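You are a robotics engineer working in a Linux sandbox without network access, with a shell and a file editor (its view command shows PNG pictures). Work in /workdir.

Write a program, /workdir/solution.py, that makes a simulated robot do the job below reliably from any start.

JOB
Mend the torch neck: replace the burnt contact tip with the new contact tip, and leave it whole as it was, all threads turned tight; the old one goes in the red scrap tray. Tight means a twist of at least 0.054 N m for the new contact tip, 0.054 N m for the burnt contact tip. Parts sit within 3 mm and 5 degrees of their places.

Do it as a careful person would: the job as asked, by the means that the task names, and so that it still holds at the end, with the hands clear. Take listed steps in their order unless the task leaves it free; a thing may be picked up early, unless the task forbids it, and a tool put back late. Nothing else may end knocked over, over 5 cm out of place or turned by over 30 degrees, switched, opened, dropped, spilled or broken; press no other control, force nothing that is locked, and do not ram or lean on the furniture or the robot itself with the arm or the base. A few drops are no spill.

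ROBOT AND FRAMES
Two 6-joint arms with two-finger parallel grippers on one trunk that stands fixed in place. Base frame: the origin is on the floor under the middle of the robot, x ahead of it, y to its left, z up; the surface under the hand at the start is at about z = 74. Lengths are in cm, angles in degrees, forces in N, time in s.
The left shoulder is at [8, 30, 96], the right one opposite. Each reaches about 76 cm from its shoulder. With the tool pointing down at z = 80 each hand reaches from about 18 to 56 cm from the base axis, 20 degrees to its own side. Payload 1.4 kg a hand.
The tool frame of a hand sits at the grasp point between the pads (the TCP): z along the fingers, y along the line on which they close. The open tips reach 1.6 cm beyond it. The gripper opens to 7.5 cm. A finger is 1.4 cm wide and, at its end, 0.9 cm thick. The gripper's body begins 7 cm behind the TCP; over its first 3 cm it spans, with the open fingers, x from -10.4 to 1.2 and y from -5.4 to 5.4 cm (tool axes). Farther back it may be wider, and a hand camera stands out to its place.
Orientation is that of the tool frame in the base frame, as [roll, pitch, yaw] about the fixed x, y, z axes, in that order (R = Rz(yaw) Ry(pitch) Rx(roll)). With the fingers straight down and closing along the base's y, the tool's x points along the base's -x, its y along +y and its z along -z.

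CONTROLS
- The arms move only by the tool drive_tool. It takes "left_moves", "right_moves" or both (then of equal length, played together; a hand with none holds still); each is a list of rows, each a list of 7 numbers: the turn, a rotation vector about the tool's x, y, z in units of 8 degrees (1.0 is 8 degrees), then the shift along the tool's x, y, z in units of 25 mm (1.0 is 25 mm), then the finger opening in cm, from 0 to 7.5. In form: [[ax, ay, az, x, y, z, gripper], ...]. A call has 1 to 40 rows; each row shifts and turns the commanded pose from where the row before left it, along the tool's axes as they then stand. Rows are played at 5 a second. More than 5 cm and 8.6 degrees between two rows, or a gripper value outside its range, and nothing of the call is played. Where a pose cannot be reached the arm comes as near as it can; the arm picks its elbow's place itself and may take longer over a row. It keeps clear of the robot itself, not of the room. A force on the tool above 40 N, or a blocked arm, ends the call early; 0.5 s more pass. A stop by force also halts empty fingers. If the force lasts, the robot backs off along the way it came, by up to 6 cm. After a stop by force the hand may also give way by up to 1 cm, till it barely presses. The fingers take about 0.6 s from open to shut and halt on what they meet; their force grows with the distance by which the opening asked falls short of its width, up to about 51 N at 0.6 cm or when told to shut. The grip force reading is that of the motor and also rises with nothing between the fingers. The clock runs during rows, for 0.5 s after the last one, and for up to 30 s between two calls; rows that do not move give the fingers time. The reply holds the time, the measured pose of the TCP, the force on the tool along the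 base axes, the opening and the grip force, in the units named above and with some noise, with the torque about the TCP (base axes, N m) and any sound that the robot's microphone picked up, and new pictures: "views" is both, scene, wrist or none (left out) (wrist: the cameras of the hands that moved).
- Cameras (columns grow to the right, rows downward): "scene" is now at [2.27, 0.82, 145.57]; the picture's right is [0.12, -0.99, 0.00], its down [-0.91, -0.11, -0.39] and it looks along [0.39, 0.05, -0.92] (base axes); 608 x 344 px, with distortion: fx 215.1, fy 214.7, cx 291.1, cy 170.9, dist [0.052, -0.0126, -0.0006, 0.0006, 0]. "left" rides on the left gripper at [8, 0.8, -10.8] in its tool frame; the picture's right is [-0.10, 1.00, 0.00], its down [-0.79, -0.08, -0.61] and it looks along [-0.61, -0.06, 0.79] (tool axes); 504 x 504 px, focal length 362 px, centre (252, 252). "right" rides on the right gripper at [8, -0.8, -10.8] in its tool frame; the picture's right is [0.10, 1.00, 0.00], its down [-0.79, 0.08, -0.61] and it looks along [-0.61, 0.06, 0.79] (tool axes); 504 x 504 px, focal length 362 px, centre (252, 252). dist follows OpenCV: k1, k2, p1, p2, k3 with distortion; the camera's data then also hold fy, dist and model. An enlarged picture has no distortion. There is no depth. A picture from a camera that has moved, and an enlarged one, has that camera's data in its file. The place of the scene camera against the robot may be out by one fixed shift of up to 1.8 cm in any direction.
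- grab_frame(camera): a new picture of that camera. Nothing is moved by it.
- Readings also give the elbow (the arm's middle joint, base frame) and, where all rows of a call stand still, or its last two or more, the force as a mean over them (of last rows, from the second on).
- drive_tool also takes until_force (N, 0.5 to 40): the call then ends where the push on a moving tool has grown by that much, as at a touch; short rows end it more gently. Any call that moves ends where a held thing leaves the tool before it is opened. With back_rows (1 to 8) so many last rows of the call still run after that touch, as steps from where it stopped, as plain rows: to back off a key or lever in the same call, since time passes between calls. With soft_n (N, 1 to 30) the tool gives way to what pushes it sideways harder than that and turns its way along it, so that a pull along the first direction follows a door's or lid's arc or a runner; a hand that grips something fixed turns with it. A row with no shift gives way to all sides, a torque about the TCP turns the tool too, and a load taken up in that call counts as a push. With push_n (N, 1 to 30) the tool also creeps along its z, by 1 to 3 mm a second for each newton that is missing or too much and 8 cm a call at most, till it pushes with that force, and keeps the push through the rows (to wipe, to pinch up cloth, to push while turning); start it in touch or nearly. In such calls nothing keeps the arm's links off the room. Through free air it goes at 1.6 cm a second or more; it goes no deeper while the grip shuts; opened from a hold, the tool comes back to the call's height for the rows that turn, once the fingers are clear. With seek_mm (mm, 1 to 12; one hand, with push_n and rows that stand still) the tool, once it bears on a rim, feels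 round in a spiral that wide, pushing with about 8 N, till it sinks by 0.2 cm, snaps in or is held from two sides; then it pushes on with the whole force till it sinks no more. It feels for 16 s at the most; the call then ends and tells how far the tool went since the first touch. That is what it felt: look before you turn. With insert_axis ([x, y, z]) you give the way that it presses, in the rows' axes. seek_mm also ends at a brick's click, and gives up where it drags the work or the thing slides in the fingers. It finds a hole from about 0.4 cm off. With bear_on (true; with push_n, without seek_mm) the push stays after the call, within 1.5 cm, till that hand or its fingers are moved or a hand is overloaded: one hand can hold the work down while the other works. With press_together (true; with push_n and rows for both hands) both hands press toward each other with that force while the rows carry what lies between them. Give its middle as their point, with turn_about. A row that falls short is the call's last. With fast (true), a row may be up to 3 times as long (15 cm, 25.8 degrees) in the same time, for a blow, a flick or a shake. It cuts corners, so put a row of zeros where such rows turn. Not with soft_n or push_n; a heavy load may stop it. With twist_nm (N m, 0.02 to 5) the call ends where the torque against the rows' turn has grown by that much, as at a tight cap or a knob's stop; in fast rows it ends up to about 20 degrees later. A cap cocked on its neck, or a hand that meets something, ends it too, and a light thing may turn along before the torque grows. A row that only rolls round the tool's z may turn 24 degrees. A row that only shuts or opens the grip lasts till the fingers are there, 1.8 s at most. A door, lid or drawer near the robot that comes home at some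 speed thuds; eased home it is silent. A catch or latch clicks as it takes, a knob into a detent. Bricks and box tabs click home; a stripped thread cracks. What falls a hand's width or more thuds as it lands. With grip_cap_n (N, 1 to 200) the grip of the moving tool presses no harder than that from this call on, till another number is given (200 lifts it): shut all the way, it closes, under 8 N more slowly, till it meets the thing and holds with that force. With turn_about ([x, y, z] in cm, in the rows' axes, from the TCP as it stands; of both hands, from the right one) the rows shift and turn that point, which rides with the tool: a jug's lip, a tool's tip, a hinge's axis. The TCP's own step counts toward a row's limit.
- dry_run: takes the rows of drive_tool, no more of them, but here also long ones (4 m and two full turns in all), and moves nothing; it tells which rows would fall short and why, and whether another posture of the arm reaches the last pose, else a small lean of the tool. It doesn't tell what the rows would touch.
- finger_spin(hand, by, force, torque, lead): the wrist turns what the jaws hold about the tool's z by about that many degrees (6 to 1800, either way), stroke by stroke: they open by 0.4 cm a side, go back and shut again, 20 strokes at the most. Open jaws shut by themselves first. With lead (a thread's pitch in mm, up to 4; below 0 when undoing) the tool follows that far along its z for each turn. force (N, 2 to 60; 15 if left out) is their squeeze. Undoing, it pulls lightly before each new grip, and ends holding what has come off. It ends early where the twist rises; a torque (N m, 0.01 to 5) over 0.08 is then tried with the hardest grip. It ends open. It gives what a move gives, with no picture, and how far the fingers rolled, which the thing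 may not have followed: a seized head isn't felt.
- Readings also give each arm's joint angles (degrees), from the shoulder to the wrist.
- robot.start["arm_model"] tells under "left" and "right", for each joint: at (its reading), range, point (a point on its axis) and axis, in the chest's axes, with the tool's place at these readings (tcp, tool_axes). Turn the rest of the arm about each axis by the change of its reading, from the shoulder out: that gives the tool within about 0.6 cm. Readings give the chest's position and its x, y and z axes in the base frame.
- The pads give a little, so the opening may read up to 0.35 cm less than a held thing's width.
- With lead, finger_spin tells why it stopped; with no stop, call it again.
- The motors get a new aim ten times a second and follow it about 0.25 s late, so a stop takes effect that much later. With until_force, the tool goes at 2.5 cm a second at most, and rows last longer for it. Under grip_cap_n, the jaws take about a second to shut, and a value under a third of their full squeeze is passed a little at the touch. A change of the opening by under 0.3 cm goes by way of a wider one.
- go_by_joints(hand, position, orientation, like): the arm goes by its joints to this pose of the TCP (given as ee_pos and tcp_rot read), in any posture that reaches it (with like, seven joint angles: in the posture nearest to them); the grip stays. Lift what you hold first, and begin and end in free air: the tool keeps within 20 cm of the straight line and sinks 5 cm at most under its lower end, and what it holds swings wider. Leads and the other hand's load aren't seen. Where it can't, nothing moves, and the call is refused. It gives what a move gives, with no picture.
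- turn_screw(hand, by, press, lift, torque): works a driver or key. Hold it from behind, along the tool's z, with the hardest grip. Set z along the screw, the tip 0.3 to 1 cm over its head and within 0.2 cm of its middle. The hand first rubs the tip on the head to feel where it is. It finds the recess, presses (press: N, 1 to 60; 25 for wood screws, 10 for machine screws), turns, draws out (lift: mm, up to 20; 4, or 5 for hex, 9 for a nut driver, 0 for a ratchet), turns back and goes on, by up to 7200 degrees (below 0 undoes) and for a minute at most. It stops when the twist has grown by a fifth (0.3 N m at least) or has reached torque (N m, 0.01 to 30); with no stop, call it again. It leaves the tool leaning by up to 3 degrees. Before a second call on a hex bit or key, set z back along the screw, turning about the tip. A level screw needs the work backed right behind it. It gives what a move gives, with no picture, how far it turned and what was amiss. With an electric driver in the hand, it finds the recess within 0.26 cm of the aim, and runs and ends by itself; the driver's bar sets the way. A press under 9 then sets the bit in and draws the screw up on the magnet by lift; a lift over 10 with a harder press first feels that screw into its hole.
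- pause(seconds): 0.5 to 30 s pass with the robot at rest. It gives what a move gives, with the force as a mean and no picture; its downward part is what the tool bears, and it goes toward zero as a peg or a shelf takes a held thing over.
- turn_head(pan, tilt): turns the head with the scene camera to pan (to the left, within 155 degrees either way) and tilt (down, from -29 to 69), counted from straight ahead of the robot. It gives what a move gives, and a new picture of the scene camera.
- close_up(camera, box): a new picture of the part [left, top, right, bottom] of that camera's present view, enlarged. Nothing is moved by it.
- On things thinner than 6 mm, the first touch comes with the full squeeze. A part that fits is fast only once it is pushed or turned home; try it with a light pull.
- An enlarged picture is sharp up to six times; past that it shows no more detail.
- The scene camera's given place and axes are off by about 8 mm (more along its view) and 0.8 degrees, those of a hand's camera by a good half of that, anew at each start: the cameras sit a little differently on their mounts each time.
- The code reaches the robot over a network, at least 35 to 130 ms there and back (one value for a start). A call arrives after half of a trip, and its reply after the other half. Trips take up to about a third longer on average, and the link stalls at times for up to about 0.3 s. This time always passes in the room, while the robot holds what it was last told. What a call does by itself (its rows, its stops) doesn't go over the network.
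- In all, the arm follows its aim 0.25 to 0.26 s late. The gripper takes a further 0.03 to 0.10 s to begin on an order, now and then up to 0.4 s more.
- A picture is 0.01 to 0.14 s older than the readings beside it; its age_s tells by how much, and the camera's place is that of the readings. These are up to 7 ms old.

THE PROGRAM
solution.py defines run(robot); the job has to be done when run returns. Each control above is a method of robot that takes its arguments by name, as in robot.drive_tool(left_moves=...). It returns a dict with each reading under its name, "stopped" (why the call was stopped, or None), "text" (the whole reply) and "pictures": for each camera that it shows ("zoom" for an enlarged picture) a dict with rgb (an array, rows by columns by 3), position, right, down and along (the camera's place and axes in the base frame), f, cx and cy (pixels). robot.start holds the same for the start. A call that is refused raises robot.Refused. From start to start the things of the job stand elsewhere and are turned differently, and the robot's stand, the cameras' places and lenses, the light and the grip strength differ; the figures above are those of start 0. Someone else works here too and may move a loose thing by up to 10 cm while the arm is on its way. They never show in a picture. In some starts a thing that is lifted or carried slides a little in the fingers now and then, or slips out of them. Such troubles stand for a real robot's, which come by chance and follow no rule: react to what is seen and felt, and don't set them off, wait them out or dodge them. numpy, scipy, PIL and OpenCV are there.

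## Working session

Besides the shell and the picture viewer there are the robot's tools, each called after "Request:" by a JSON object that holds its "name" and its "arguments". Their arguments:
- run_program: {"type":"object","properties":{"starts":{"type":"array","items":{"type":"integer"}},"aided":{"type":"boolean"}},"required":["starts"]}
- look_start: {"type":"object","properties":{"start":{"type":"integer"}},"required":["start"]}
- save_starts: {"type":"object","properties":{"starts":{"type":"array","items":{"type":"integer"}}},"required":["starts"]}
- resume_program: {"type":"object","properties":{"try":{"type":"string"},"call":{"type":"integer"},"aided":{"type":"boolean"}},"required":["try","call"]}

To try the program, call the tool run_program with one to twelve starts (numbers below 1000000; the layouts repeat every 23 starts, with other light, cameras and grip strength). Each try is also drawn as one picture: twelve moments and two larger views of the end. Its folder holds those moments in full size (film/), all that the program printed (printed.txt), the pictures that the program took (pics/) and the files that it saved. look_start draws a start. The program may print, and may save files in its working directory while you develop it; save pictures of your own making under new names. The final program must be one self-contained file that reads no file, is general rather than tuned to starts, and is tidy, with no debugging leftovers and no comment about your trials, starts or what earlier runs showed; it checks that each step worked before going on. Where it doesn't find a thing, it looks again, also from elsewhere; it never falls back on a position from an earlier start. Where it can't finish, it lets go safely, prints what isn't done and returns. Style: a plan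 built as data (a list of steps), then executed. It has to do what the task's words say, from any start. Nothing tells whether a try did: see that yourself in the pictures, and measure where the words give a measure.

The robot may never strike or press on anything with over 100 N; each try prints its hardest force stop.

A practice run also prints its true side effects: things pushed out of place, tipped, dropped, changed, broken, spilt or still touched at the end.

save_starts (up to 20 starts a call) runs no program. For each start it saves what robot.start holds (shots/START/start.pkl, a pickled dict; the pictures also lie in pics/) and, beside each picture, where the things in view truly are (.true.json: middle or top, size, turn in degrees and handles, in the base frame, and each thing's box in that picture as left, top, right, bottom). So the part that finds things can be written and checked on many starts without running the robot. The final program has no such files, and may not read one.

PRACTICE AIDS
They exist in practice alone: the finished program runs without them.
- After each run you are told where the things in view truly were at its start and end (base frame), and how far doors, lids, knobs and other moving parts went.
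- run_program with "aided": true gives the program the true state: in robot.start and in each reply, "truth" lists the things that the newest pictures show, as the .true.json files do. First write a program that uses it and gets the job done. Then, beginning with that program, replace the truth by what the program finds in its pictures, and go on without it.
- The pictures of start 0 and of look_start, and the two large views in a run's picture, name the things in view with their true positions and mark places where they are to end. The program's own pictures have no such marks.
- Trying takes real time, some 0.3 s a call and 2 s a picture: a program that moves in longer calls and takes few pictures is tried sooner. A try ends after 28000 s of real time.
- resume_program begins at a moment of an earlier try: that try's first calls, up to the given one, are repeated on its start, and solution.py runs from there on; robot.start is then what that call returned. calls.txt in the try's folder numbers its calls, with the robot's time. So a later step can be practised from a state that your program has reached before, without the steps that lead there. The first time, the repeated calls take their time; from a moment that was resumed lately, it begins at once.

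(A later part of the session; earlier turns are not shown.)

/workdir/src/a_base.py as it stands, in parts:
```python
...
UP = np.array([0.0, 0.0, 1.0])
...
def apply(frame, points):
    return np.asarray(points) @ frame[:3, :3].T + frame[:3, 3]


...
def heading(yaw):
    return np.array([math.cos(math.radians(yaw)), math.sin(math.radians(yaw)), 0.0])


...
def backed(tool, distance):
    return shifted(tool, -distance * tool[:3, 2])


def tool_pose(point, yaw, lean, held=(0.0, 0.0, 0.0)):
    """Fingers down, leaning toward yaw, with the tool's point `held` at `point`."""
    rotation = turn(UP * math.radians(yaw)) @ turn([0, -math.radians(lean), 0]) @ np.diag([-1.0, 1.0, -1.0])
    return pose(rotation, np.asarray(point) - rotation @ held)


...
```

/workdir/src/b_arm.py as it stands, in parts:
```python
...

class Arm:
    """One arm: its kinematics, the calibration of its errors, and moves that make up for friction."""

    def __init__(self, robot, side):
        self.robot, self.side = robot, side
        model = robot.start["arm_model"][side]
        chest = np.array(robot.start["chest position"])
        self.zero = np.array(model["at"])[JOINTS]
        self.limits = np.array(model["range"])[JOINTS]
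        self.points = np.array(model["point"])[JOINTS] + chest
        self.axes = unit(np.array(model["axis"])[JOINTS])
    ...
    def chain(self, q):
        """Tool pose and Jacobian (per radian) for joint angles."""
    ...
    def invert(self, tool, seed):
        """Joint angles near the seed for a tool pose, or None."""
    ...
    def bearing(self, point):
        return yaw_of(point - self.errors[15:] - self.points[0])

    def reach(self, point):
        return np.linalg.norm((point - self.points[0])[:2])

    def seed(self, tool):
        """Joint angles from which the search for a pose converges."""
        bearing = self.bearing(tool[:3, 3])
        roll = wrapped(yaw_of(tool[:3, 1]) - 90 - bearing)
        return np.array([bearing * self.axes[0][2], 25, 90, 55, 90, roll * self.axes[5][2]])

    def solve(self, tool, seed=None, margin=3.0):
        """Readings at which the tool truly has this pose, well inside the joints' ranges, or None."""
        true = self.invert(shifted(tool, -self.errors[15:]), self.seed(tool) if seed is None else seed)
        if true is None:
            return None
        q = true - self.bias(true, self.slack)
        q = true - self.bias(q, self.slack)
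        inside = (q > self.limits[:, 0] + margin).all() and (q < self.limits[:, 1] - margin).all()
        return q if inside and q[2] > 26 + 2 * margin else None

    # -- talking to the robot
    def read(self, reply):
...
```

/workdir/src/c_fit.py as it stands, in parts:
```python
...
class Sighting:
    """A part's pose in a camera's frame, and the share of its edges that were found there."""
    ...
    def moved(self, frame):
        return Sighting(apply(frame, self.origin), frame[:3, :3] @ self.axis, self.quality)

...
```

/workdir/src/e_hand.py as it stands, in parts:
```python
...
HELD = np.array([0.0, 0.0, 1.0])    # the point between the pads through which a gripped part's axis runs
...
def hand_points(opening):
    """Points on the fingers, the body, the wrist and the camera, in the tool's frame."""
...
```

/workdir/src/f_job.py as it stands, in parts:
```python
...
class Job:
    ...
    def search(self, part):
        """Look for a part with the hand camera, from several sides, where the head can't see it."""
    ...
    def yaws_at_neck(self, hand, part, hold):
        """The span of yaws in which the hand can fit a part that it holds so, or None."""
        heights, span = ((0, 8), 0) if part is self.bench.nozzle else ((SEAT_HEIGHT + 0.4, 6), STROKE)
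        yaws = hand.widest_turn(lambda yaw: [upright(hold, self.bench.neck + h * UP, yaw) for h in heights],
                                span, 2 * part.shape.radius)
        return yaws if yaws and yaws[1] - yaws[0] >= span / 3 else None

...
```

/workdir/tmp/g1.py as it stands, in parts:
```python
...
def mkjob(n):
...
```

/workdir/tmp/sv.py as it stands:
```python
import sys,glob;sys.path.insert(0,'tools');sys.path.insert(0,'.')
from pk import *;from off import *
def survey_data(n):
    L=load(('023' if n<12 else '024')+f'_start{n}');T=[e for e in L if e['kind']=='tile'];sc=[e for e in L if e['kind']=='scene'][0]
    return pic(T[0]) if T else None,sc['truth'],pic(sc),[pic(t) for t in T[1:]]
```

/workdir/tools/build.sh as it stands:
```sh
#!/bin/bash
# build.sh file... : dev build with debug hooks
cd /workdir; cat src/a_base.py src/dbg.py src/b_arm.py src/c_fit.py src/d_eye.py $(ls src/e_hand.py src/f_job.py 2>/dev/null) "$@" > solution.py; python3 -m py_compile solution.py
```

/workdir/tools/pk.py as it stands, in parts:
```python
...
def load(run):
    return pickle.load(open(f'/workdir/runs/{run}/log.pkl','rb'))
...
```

```bash
cd /workdir; cat > tmp/dry.py <<'E'
import sys;sys.path.insert(0,'/workdir/tmp')
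from g1 import *
import re
D=pickle.load(open('/workdir/runs/028_start6/dry.pkl','rb'))
J,B=mkjob(6);h=J.hands[1]
R=[]
for d in D:
    if d['side']!='right': continue
    m=re.findall(r"row (\d+): ([^;]*);",d['text'])
    if not m or 'body' not in m[0][1]: continue
    k=int(m[0][0])-1
    rows=re.search(r"short: row ([\d, ]+)",d['text']).group(1)
    T=d['tools'][k]
    q=h.invert(T,h.seed(T))
    P=apply(T,hand_points(3.0))
    da=np.linalg.norm((P-h.points[0])[:,:2],axis=1);i=da.argmin()
    j=P[:,0].argmin()
    print(d['b'],d['z'],d['off'],d['lean'],'k',k,'tcp',T[:3,3].round(0),'q',None if q is None else q.round(0),'da %.1f z%.0f'%(da[i],P[i,2]),'xmin %.1f z%.0f'%(P[j,0],P[j,2]))
E
python tmp/dry.py | awk '$1==0 || $1==50 || $1==75' | cut -c1-150
```

```text
0 75 0 15 k 23 tcp [ 29. -30.  75.] q [ -0.  16. 149.   0.  90.  -0.] da 10.0 z85 xmin 16.0 z85
0 75 0 30 k 21 tcp [ 31. -30.  75.] q [ -0.  13. 160. -23.  90.  -0.] da 9.6 z81 xmin 15.5 z81
0 75 45 15 k 28 tcp [ 25. -30.  75.] q [ -0.   9. 158.   2.  79. -44.] da 10.9 z85 xmin 13.7 z85
0 75 -45 15 k 26 tcp [ 27. -30.  75.] q [  0.  12. 154.   3. 101.  44.] da 12.2 z85 xmin 15.5 z85
0 75 90 15 k 31 tcp [ 22. -30.  75.] q [ -0.   7. 160.  13.  75. -90.] da 11.0 z82 xmin 16.9 z84
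0 75 -90 15 k 31 tcp [ 22. -30.  75.] q [  0.   7. 161.  13. 105.  90.] da 11.0 z82 xmin 16.9 z84
0 75 45 45 k 28 tcp [ 25. -30.  75.] q [-25.  13. 172. -23.  48. -63.] da 9.7 z81 xmin 11.3 z96
0 75 -45 45 k 27 tcp [ 26. -30.  75.] q [ 24.  13. 170. -23. 131.  61.] da 10.6 z81 xmin 12.2 z96
0 80 0 15 k 30 tcp [ 23. -30.  80.] q [ -0. -10. 158.  17.  90.  -0.] da 3.9 z90 xmin 9.8 z90
0 80 0 30 k 21 tcp [ 31. -30.  80.] q [ -0.  -3. 157.  -4.  90.  -0.] da 9.6 z86 xmin 15.5 z86
0 80 0 50 k 20 tcp [ 32. -30.  80.] q [ -0.  -1. 174. -43.  90.  -0.] da 6.7 z97 xmin 12.6 z97
0 80 45 15 k 32 tcp [ 21. -30.  80.] q [ -0. -14. 161.  23.  79. -44.] da 8.5 z87 xmin 10.2 z90
0 80 -45 15 k 32 tcp [ 21. -30.  80.] q [  0. -14. 161.  23. 101.  44.] da 8.5 z87 xmin 10.2 z90
0 80 90 15 k 31 tcp [ 22. -30.  80.] q [ -0.  -8. 156.  32.  75. -90.] da 11.0 z87 xmin 16.9 z89
0 80 -90 15 k 31 tcp [ 22. -30.  80.] q [  0.  -8. 156.  32. 105.  90.] da 11.0 z87 xmin 16.9 z89
0 80 45 45 k 26 tcp [ 27. -30.  80.] q [-23.  -8. 166.   2.  49. -60.] da 11.3 z99 xmin 13.0 z101
0 80 -45 45 k 24 tcp [ 28. -30.  80.] q [ 20.  -4. 163.  -1. 130.  57.] da 12.6 z101 xmin 14.8 z101
0 88 0 15 k 28 tcp [ 25. -30.  88.] q [ -0. -19. 143.  41.  90.  -0.] da 5.7 z98 xmin 11.6 z98
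0 88 0 30 k 26 tcp [ 27. -30.  88.] q [ -0. -31. 152.  29.  90.  -0.] da 5.2 z94 xmin 11.1 z94
0 88 0 50 k 27 tcp [ 26. -30.  88.] q [ -0. -60. 169.  21.  90.  -0.] da 0.5 z105 xmin 6.5 z105
0 88 45 15 k 36 tcp [ 18. -30.  88.] q [ -0. -38. 152.  56.  79. -44.] da 5.7 z97 xmin 6.7 z98
0 88 -45 15 k 36 tcp [ 18. -30.  88.] q [  0. -38. 152.  56. 101.  44.] da 5.7 z97 xmin 6.7 z98
0 88 90 15 k 35 tcp [ 19. -30.  88.] q [ -0. -31. 149.  62.  75. -90.] da 7.5 z95 xmin 13.4 z96
0 88 -90 15 k 35 tcp [ 19. -30.  88.] q [  0. -31. 149.  63. 105.  90.] da 7.5 z95 xmin 13.4 z96
0 88 45 45 k 33 tcp [ 21. -30.  88.] q [-36. -41. 158.  54.  46. -77.] da 5.5 z94 xmin 6.9 z109
0 88 -45 45 k 33 tcp [ 21. -30.  88.] q [ 36. -41. 158.  54. 134.  77.] da 5.5 z94 xmin 6.9 z109
0 97 0 30 k 31 tcp [ 22. -30.  97.] q [ -0. -45. 136.  58.  90.  -0.] da 1.1 z103 xmin 6.8 z103
0 97 0 50 k 24 tcp [ 28. -30.  97.] q [ -0. -50. 147.  33.  90.  -0.] da 3.2 z114 xmin 9.1 z114
0 97 90 15 k 37 tcp [ 17. -30.  97.] q [ -0. -37. 130.  86.  75. -90.] da 5.7 z104 xmin 11.7 z105
0 97 -90 15 k 37 tcp [ 17. -30.  97.] q [  0. -37. 130.  86. 105.  90.] da 5.7 z104 xmin 11.7 z105
0 97 0 65 k 24 tcp [ 28. -30.  97.] q [ -0. -67. 160.  22.  90.  -0.] da 0.7 z109 xmin 5.3 z109
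50 75 0 15 k 17 tcp [24. -8. 75.] q [ 50.  23. 136.   5.  90.  -0.] da 15.3 z85 xmin 13.8 z85
50 75 0 30 k 15 tcp [25. -7. 75.] q [ 50.  20. 148. -18.  90.  -0.] da 14.8 z81 xmin 13.6 z81
50 75 0 50 k 15 tcp [25. -7. 75.] q [ 50.  29. 165. -64.  90.  -0.] da 11.0 z92 xmin 11.5 z94
50 75 45 15 k 20 tcp [ 23. -10.  75.] q [ 50.  20. 141.   8.  79. -44.] da 16.7 z85 xmin 16.6 z84
50 75 -45 15 k 9 tcp [29. -3. 75.] q [ 50.  34. 116.  19. 101.  44.] da 25.6 z85 xmin 15.3 z85
50 75 90 15 k 14 tcp [26. -6. 75.] q [ 50.  30. 124.  26.  75. -90.] da 25.9 z82 xmin 16.2 z84
50 75 -90 15 k 12 tcp [27. -5. 75.] q [ 50.  32. 119.  28. 105.  90.] da 27.6 z82 xmin 15.3 z85
50 75 45 45 k 20 tcp [ 23. -10.  75.] q [ 33.  20. 158. -23.  51. -53.] da 15.2 z96 xmin 17.1 z87
50 75 -45 45 k 8 tcp [29. -2. 75.] q [ 61.  31. 135. -15. 126.  47.] da 24.5 z96 xmin 11.8 z94
50 75 0 65 k 4 tcp [32.  1. 75.] q [ 50.  46. 150. -81.  90.  -0.] da 16.8 z87 xmin 14.9 z89
50 80 0 15 k 21 tcp [ 22. -11.  80.] q [ 50.   7. 142.  16.  90.  -0.] da 11.8 z90 xmin 11.6 z90
50 80 0 30 k 15 tcp [25. -7. 80.] q [ 50.   8. 145.  -3.  90.  -0.] da 14.8 z86 xmin 13.6 z86
50 80 0 50 k 13 tcp [27. -5. 80.] q [ 50.  10. 161. -41.  90.  -0.] da 12.8 z97 xmin 12.6 z99
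50 80 45 15 k 20 tcp [ 23. -10.  80.] q [ 50.  10. 138.  21.  79. -44.] da 16.7 z90 xmin 16.6 z89
50 80 -45 15 k 27 tcp [ 19. -15.  80.] q [ 50.  -3. 152.  20. 101.  44.] da 11.6 z90 xmin 5.2 z90
50 80 90 15 k 16 tcp [25. -7. 80.] q [ 50.  18. 126.  36.  75. -90.] da 24.1 z87 xmin 15.1 z89
50 80 -90 15 k 22 tcp [ 22. -11.  80.] q [ 50.   9. 139.  32. 105.  90.] da 18.9 z87 xmin 9.7 z90
50 80 45 45 k 21 tcp [ 22. -11.  80.] q [ 32.   1. 158.  -4.  51. -54.] da 14.5 z101 xmin 16.5 z92
50 80 -45 45 k 4 tcp [32.  1. 80.] q [ 60.  26. 125.  -0. 126.  46.] da 27.8 z101 xmin 14.0 z99
50 80 0 65 k 15 tcp [25. -7. 80.] q [ 50.  30. 175. -89.  90.  -0.] da 7.2 z92 xmin 8.7 z94
50 88 0 15 k 28 tcp [ 18. -15.  88.] q [ 50. -19. 143.  41.  90.  -0.] da 5.7 z98 xmin 7.7 z98
50 88 0 30 k 26 tcp [ 19. -14.  88.] q [ 50. -31. 152.  29.  90.  -0.] da 5.2 z94 xmin 7.4 z94
50 88 0 50 k 25 tcp [ 20. -13.  88.] q [ 50. -51. 168.  13.  90.  -0.] da 2.3 z105 xmin 5.9 z107
50 88 45 15 k 35 tcp [ 14. -20.  88.] q [ 50. -35. 151.  54.  79. -44.] da 6.5 z97 xmin 8.1 z97
50 88 -45 15 k 36 tcp [ 14. -21.  88.] q [ 50. -38. 152.  56. 101.  44.] da 5.7 z97 xmin 0.1 z98
50 88 90 15 k 35 tcp [ 14. -20.  88.] q [ 50. -31. 149.  62.  75. -90.] da 7.5 z95 xmin 4.4 z97
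50 88 -90 15 k 35 tcp [ 14. -20.  88.] q [ 50. -31. 149.  63. 105.  90.] da 7.5 z95 xmin 2.4 z98
50 88 45 45 k 33 tcp [ 15. -19.  88.] q [ 14. -41. 158.  54.  46. -77.] da 5.5 z94 xmin 9.8 z100
50 88 -45 45 k 33 tcp [ 15. -19.  88.] q [ 86. -41. 158.  54. 134.  77.] da 5.5 z94 xmin -2.3 z107
50 88 0 65 k 13 tcp [27. -5. 88.] q [ 50. -12. 167. -40.  90.  -0.] da 8.9 z100 xmin 9.8 z102
50 97 0 15 k 38 tcp [ 13. -22.  97.] q [ 50. -43. 133.  75.  90.  -0.] da 0.8 z108 xmin 2.0 z107
50 97 0 30 k 31 tcp [ 16. -17.  97.] q [ 50. -45. 136.  58.  90.  -0.] da 1.1 z103 xmin 4.6 z103
50 97 0 50 k 25 tcp [ 20. -13.  97.] q [ 50. -52. 148.  35.  90.  -0.] da 2.3 z114 xmin 5.9 z116
50 97 90 15 k 37 tcp [ 13. -21.  97.] q [ 50. -37. 130.  86.  75. -90.] da 5.7 z104 xmin 3.2 z106
50 97 -90 15 k 37 tcp [ 13. -21.  97.] q [ 50. -37. 130.  86. 105.  90.] da 5.7 z104 xmin 1.3 z107
50 97 0 65 k 24 tcp [ 20. -13.  97.] q [ 50. -67. 160.  22.  90.  -0.] da 0.7 z109 xmin 3.6 z111
75 75 0 15 k 4 tcp [16.  9. 75.] q [ 75.  40. 105.  20.  90.  -0.] da 26.6 z85 xmin 10.1 z84
75 75 0 30 k 4 tcp [16.  9. 75.] q [ 75.  33. 123.  -6.  90.  -0.] da 24.4 z81 xmin 9.5 z83
75 75 0 50 k 4 tcp [16.  9. 75.] q [ 75.  34. 142. -46.  90.  -0.] da 20.7 z92 xmin 8.5 z94
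75 75 45 15 k 4 tcp [16.  9. 75.] q [ 75.  41. 103.  25.  79. -44.] da 29.8 z85 xmin 7.5 z84
75 75 -45 15 k 4 tcp [16.  9. 75.] q [ 75.  41. 103.  25. 101.  44.] da 29.8 z85 xmin 3.5 z85
75 75 90 15 k 3 tcp [26.  3. 78.] q [ 60.  40.  97.  42.  78. -72.] da 33.1 z84 xmin 16.4 z86
75 75 -90 15 k 4 tcp [16.  9. 75.] q [ 75.  43.  98.  38. 105.  90.] da 34.6 z82 xmin 2.7 z85
75 75 45 45 k 4 tcp [16.  9. 75.] q [ 65.  35. 126. -11.  54. -46.] da 27.8 z96 xmin 10.3 z87
75 75 -45 45 k 3 tcp [26.  4. 76.] q [ 68.  33. 120.   3. 119.  36.] da 26.6 z81 xmin 9.8 z81
75 75 0 65 k 4 tcp [16.  9. 75.] q [ 75.  46. 150. -81.  90.  -0.] da 16.8 z87 xmin 7.4 z89
75 80 0 15 k 4 tcp [16.  9. 80.] q [ 75.  34. 102.  29.  90.  -0.] da 26.6 z90 xmin 10.1 z89
75 80 0 30 k 4 tcp [16.  9. 80.] q [ 75.  25. 121.   4.  90.  -0.] da 24.4 z86 xmin 9.5 z88
75 80 0 50 k 4 tcp [16.  9. 80.] q [ 75.  21. 142. -33.  90.  -0.] da 20.7 z97 xmin 8.5 z99
75 80 45 15 k 4 tcp [16.  9. 80.] q [ 75.  35. 100.  34.  79. -44.] da 29.8 z90 xmin 7.5 z89
75 80 -45 15 k 4 tcp [16.  9. 80.] q [ 75.  35. 100.  34. 101.  44.] da 29.8 z90 xmin 3.5 z90
75 80 90 15 k 4 tcp [16.  9. 80.] q [ 75.  37.  96.  47.  75. -90.] da 34.6 z87 xmin 6.8 z89
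75 80 -90 15 k 4 tcp [16.  9. 80.] q [ 75.  37.  96.  47. 105.  90.] da 34.6 z87 xmin 2.7 z90
75 80 45 45 k 4 tcp [16.  9. 80.] q [ 65.  26. 125.  -0.  54. -46.] da 27.8 z101 xmin 10.3 z92
75 80 -45 45 k 3 tcp [26.  4. 80.] q [ 68.  26. 119.  12. 119.  36.] da 26.3 z85 xmin 9.7 z85
75 80 0 65 k 4 tcp [16.  9. 80.] q [ 75.  30. 153. -68.  90.  -0.] da 16.8 z92 xmin 7.4 z94
75 88 0 15 k 28 tcp [ 11. -12.  88.] q [ 75. -19. 143.  41.  90.  -0.] da 5.7 z98 xmin 4.7 z97
75 88 0 30 k 26 tcp [ 11. -10.  88.] q [ 75. -31. 152.  29.  90.  -0.] da 5.2 z94 xmin 4.6 z96
75 88 0 50 k 21 tcp [12. -6. 88.] q [ 75. -35. 164.   1.  90.  -0.] da 5.8 z105 xmin 4.7 z107
75 88 45 15 k 34 tcp [ 10. -17.  88.] q [ 75. -33. 150.  52.  79. -44.] da 7.2 z97 xmin 0.7 z97
75 88 -45 15 k 36 tcp [  9. -18.  88.] q [ 75. -38. 152.  56. 101.  44.] da 5.7 z97 xmin -3.8 z98
75 88 90 15 k 32 tcp [ 10. -15.  88.] q [ 75. -24. 145.  59.  75. -90.] da 10.1 z95 xmin 0.5 z97
75 88 -90 15 k 33 tcp [ 10. -16.  88.] q [ 75. -26. 146.  60. 105.  90.] da 9.2 z95 xmin -3.8 z98
75 88 45 45 k 33 tcp [ 10. -16.  88.] q [ 39. -41. 158.  54.  46. -77.] da 5.5 z94 xmin 3.7 z100
75 88 -45 45 k 33 tcp [ 10. -16.  88.] q [111. -41. 158.  54. 134.  77.] da 5.5 z94 xmin -6.2 z107
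75 88 0 65 k 4 tcp [16.  9. 88.] q [ 75.   6. 150. -42.  90.  -0.] da 16.8 z100 xmin 7.4 z102
75 97 0 30 k 31 tcp [ 10. -14.  97.] q [ 75. -45. 136.  58.  90.  -0.] da 1.1 z103 xmin 3.4 z105
75 97 0 50 k 24 tcp [12. -8. 97.] q [ 75. -50. 147.  33.  90.  -0.] da 3.2 z114 xmin 4.0 z116
75 97 90 15 k 37 tcp [  9. -19.  97.] q [ 75. -37. 130.  86.  75. -90.] da 5.7 z104 xmin -0.6 z106
75 97 -90 15 k 37 tcp [  9. -19.  97.] q [ 75. -37. 130.  86. 105.  90.] da 5.7 z104 xmin -4.7 z107
75 97 0 65 k 24 tcp [12. -8. 97.] q [ 75. -67. 160.  22.  90.  -0.] da 0.7 z109 xmin 2.8 z111
```

```bash
cd /workdir; cat > tmp/dry2.py <<'E'
import sys;sys.path.insert(0,'/workdir/tmp')
from g1 import *
import re
D=pickle.load(open('/workdir/runs/028_start6/dry.pkl','rb'))
J,B=mkjob(6);h=J.hands[1]
C=np.array([(-10.4,y,z) for y in (-5.4,0,5.4) for z in (-6.5,-10)]+[(1.2,y,-8) for y in (-5.4,5.4)]+[(10.3,0,-12),(0,0,1.6),(-7.9,0,-18),(-4.4,0,-26)])
def gap(q):
    T=h.chain(q)[0];P=apply(T,C);x,y,z=P.T
    return min(np.maximum(x-17,z-90).min(), np.maximum(x-16.5,np.abs(y)-15).min(), (np.linalg.norm((P-h.points[0])[:,:2],axis=1)-8.5).min(), (160-q[2])/2)
G=[]
for d in D:
    if d['side']!='right': continue
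    m=re.findall(r"row (\d+): ([^;]*);",d['text'])
    if not m or 'body' not in m[0][1]: continue
    k=int(m[0][0])-1
    T=d['tools'][k];q=h.invert(T,h.seed(T))
    if q is None: continue
    g=gap(q);G.append(g)
    if g>-0.3: print(d['b'],d['z'],d['off'],d['lean'],k,T[:3,3].round(),q.round(),round(g,1))
print(np.percentile(G,[5,25,50,75,95]))
E
python tmp/dry2.py
```

```text
0 75 -45 15 26 [ 27. -30.  75.] [  0.  12. 154.   3. 101.  44.] 0.5
0 75 90 15 31 [ 22. -30.  75.] [ -0.   7. 160.  13.  75. -90.] -0.2
0 75 -90 15 31 [ 22. -30.  75.] [  0.   7. 161.  13. 105.  90.] -0.3
0 80 90 15 31 [ 22. -30.  80.] [ -0.  -8. 156.  32.  75. -90.] -0.1
0 80 -90 15 31 [ 22. -30.  80.] [  0.  -8. 156.  32. 105.  90.] -0.1
25 75 -90 15 28 [ 23. -22.  75.] [ 25.  11. 155.  14. 105.  90.] -0.1
50 75 -90 15 12 [27. -5. 75.] [ 50.  32. 119.  28. 105.  90.] 0.2
50 75 45 45 20 [ 23. -10.  75.] [ 33.  20. 158. -23.  51. -53.] 0.1
50 75 0 65 4 [32.  1. 75.] [ 50.  46. 150. -81.  90.  -0.] 0.7
50 80 45 45 21 [ 22. -11.  80.] [ 32.   1. 158.  -4.  51. -54.] 0.0
[-8.43 -5.98 -2.67 -1.09 -0.06]
```

```bash
cd /workdir; python - <<'E'
def sub(f,a,b,n=1):
    s=open(f).read(); assert s.count(a)>=1,(f,a); open(f,'w').write(s.replace(a,b,n))
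sub('src/b_arm.py','''        return q if inside and q[2] > 26 + 2 * margin else None
''','''        return q if inside and q[2] > 26 + 2 * margin and self.body_gap(q) > margin - 1.5 else None

    def body_gap(self, q):
        """How far the hand is from the robot's stand, its trunk and the arm's own foot."""
        corners = apply(self.chain(q)[0], HAND_CORNERS)
        x, y, z = corners.T
        foot = np.linalg.norm((corners - self.points[0])[:, :2], axis=1)
        return min(np.maximum(x - 17, z - 90).min(), np.maximum(x - 16.5, np.abs(y) - 15).min(), foot.min() - 8.5, 80 - q[2] / 2)
''')
sub('src/b_arm.py','''

class Arm:''','''HAND_CORNERS = np.array([(-10.4, y, z) for y in (-5.4, 0, 5.4) for z in (-6.5, -10)]
                        + [(1.2, -5.4, -8), (1.2, 5.4, -8), (10.3, 0, -12), (0, 0, 1.6), (-7.9, 0, -18), (-4.4, 0, -26)])


class Arm:''')
E
tools/build.sh; cat > tmp/g2.py <<'E'
import sys;sys.path.insert(0,'/workdir/tmp')
from g1 import *
# feasible leans at the neck, and of lying grips
for n in (6,3,4,11,12):
    J,B=mkjob(n);B.new.place=None
    for h in J.hands:
        out=[]
        for lean in (-50,-40,-28,52,62,70,75,82,90):
            r=[]
            for part in (B.new,B.nozzle):
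                hold=Sighting(-part.grip*UP,UP).moved(np.linalg.inv(tool_pose(0*UP,0,lean,HELD)))
                y=J.yaws_at_neck(h,part,hold)
                r.append('-' if y is None else '%d:%d'%tuple(np.array(y)-h.bearing(B.neck)) if part is B.new else '%d'%(y[0]-h.bearing(B.neck)))
            out.append('%d[%s]'%(lean,' '.join(r)))
        print(n,h.side,round(h.reach(B.neck)),*out)
h=J.hands[1]
for r in (25,32,39,46,53):
    p=h.points[0]*[1,1,0]+r*heading(30)+75.2*UP
    print(r,[(lean,[o for o in range(0,181,15) if all(h.solve(backed(tool_pose(p,30+o,lean,HELD),b),margin=4) is not None for b in (0,8))]) for lean in (-28,-15,0)])
E
python tmp/g2.py
```

```text
6 left 58 -50[- -119] -40[- -] -28[- -] 52[-50:49 0] 62[-60:59 0] 70[-60:59 0] 75[-60:59 0] 82[-20:39 0] 90[-10:29 9]
6 right 42 -50[- -100] -40[- -100] -28[- -100] 52[-59:60 0] 62[-59:60 0] 70[-59:60 0] 75[-59:60 0] 82[20:60 20] 90[- -59]
3 left 45 -50[- -99] -40[- -99] -28[- -99] 52[-60:59 0] 62[-60:59 0] 70[-60:59 0] 75[-60:59 0] 82[-20:19 0] 90[- -]
3 right 54 -50[- -110] -40[- -120] -28[- -120] 52[-59:60 0] 62[-59:60 0] 70[-59:60 0] 75[-59:60 0] 82[-29:70 0] 90[-19:60 30]
4 left 51 -50[- -109] -40[- -109] -28[- -109] 52[-60:59 0] 62[-60:59 0] 70[-60:59 9] 75[-60:59 19] 82[19:59 19] 90[19:59 29]
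4 right 52 -50[- -110] -40[- -110] -28[- -120] 52[-59:60 0] 62[-59:60 0] 70[-59:60 0] 75[-59:60 0] 82[-59:60 0] 90[-49:50 -29]
11 left 37 -50[90:130 100] -40[90:130 -89] -28[-119:-79 -89] 52[-80:0 0] 62[-70:9 -20] 70[-70:-30 -30] 75[- -] 82[- -] 90[- -]
11 right 47 -50[- -100] -40[- -100] -28[- -100] 52[-19:60 0] 62[0:60 0] 70[0:60 0] 75[0:60 0] 82[0:60 0] 90[- 50]
12 left 47 -50[- 100] -40[- 100] -28[- 100] 52[-60:59 0] 62[-60:19 0] 70[-70:9 0] 75[-70:9 0] 82[- 0] 90[- -]
12 right 43 -50[- -100] -40[- -100] -28[- -100] 52[-59:60 0] 62[-19:60 0] 70[-9:70 0] 75[0:60 0] 82[0:60 10] 90[- -]
25 [(-28, [0, 15, 30, 45, 60]), (-15, [0, 15, 30, 45, 60]), (0, [15, 30, 45, 60, 75])]
32 [(-28, [45, 60, 75, 90]), (-15, [0, 15, 30, 45, 60, 75, 90]), (0, [0, 15, 30, 45, 60, 75, 90, 105, 120])]
39 [(-28, [75, 90, 105, 120]), (-15, [45, 60, 75, 90, 105, 120]), (0, [0, 15, 30, 45, 60, 75, 90, 105])]
46 [(-28, [90, 105, 120]), (-15, [75, 90, 105, 120]), (0, [0, 15, 30, 45, 60, 75, 90, 105])]
53 [(-28, [105, 120]), (-15, [105, 120]), (0, [])]
```

```bash
cd /workdir; for d in runs/02[567]_start*; do echo -n "$(basename $d | cut -c10-) "; awk '/STEP name=screw the new/{p=1} p' $d/log.txt | grep -oE "stroke twist=[-0-9.]+|strokes lean=[0-9]+|height name=new tip height=[0-9.]{4}" | sed 's/stroke twist=//;s/strokes //;s/height name=new tip height/h/' | tr '\n' ' '; echo; done; for d in runs/02[567]_start*; do grep "calibrate \[" $d/log.txt | tail -1 | cut -c10-150; done
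```

```text
6 lean=15 0.07 0.03 0.01 0.05 0.03 0.06 0.04 0.05 0.06 0.03 0.13 0.21 0.21 0.19 h=2.33 
12 lean=15 0.07 0.01 0.04 0.05 0.05 0.05 0.07 0.05 0.03 0.05 0.17 0.13 0.1 h=2.34 
3 
4 lean=30 0.04 0.06 0.04 0.04 0.04 0.08 0.05 0.06 0.04 0.03 0.15 0.24 0.18 h=2.37 
8 lean=15 0.03 0.02 0.03 0.04 0.02 0.07 0.02 0.05 0.08 0.05 0.13 0.12 0.13 h=2.33 
23 
24 
25 lean=15 0.05 0.05 0.04 0.02 0.03 0.06 0.04 0.05 0.06 0.05 0.12 0.16 0.18 0.18 h=2.40 
26 lean=15 0.08 0.08 0.07 0.07 0.04 0.03 0.03 0.03 0.03 0.03 0.12 0.17 0.16 0.18 h=2.35 
28 lean=15 0.04 0.09 0.03 0.06 0.04 -0.02 0.05 0.04 0.05 0.05 0.09 0.14 0.14 0.11 h=2.33 
30 lean=15 0.03 0.06 0.06 0.04 0.05 0.0 0.04 0.05 0.03 0.03 0.14 0.23 0.21 0.17 h=2.36 
32 lean=15 0.04 0.06 0.05 0.06 0.01 0.04 0.05 0.05 0.05 0.04 0.2 0.23 0.22 0.22 h=2.32 
33 lean=15 0.06 0.06 0.0 0.05 0.07 0.04 0.05 0.04 0.04 0.03 0.12 0.22 0.16 0.21 h=2.35 
34 
36 
37 lean=15 0.04 0.05 0.05 0.03 0.03 0.04 0.06 0.09 0.05 0.06 0.14 0.14 0.18 0.14 h=2.36 
38 lean=15 0.05 0.02 0.04 0.03 0.05 0.04 0.01 0.05 0.02 0.02 0.18 0.2 0.19 0.16 h=2.36 
 [-0.15  0.88  0.14  2.43  1.82 -2.05 -0.41 -0.11 -0.22  0.61  0.11  0.03  0.37  0.15 -0.06  2.23  0.61 -0.01] rms 0.33
 [-0.57 -0.54  0.54 -0.53  0.05  3.27  0.31  0.23 -0.06 -0.11 -0.12 -0.18  0.49  0.15 -0.05  1.59  0.25  0.  ] rms 0.50
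 [-0.38 -0.48  0.29 -1.78  0.44  2.41  0.31 -0.06 -0.01  0.17  0.37  0.33  0.01 -0.06  0.07 -1.07  1.14 -0.01] rms 0.54
 [ 0.53 -0.14  0.23 -0.37  0.8  -2.08  0.17  0.29  0.31  0.48  0.05  0.31 -0.29  0.4  -0.19  1.39 -1.85  0.01] rms 7.19
 [ 0.39 -0.44  0.27  0.18  2.84  1.01  0.31 -0.03 -0.06 -0.2  -0.14  0.52 -0.47  0.25  0.37 -1.59  0.55 -0.  ] rms 0.25
 [ 0.57 -1.    0.16 -1.62  0.34  2.62  0.55  0.5   0.31  0.03 -0.13 -0.55 -0.12 -0.04 -0.15 -1.03  0.27  0.03] rms 0.38
 [-0.88 -0.85  0.28 -2.67 -1.95 -1.8   0.46  0.25  0.34 -0.05 -0.26 -0.72  0.3   0.07  0.32 -1.28 -2.36  0.02] rms 0.42
 [-0.22  0.77  0.75  4.61 -1.42  1.54 -0.34  0.07 -0.81 -0.4   0.24 -0.17  0.36  0.18 -0.36  2.01 -0.85 -0.01] rms 0.49
 [ 0.05 -0.1   0.02 -1.68  0.44  2.24  0.18 -0.06  0.17 -0.02 -0.11 -0.01  0.18 -0.08  0.23 -2.52  1.2  -0.  ] rms 0.51
 [-0.33 -0.96  0.42 -0.91  0.34  0.72  0.57  0.1   0.14  0.06  0.5  -0.26 -0.4   0.36 -0.49  0.78  0.11  0.01] rms 0.52
 [ 0.35  0.07  0.5   1.5   1.36 -1.64  0.06  0.08 -0.32  0.71  0.06 -0.2   0.02  0.36 -0.14 -1.93 -0.81  0.  ] rms 0.33
 [-0.57 -0.84  0.73  0.83 -0.66  1.33  0.53  0.11 -0.1  -0.67  0.35  0.09  0.07  0.4  -0.54 -0.37 -1.12  0.01] rms 0.37
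 [ 0.09 -0.11  0.78  2.69 -0.33 -1.45  0.2   0.15 -0.24  0.41  0.09 -0.29 -0.17  0.64  0.15 -0.05  0.14  0.01] rms 0.35
 [-0.2  -0.29  0.17  1.08 -0.2  -0.98  0.36  0.27 -0.11 -0.18  0.19  0.21 -0.4   0.22 -0.03  1.16 -0.5  -0.  ] rms 0.49
 [-0.04 -0.72 -0.16 -2.01  1.54  1.12  0.55  0.16  0.51  0.12  0.37  0.09 -0.2  -0.04 -0.02 -2.52 -1.48  0.01] rms 0.35
 [-0.48  0.63  0.71  2.74 -0.82 -2.56 -0.15 -0.24 -0.14  0.07 -0.08  0.21  0.02  0.15 -0.06  1.38 -0.24 -0.01] rms 0.44
 [-0.05 -4.49  0.6  -3.83  0.23  2.64  2.37  0.5   1.9  -0.23 -0.49 -0.01  0.49  0.36 -4.67 -2.61 -1.06  0.09] rms 15.75
```

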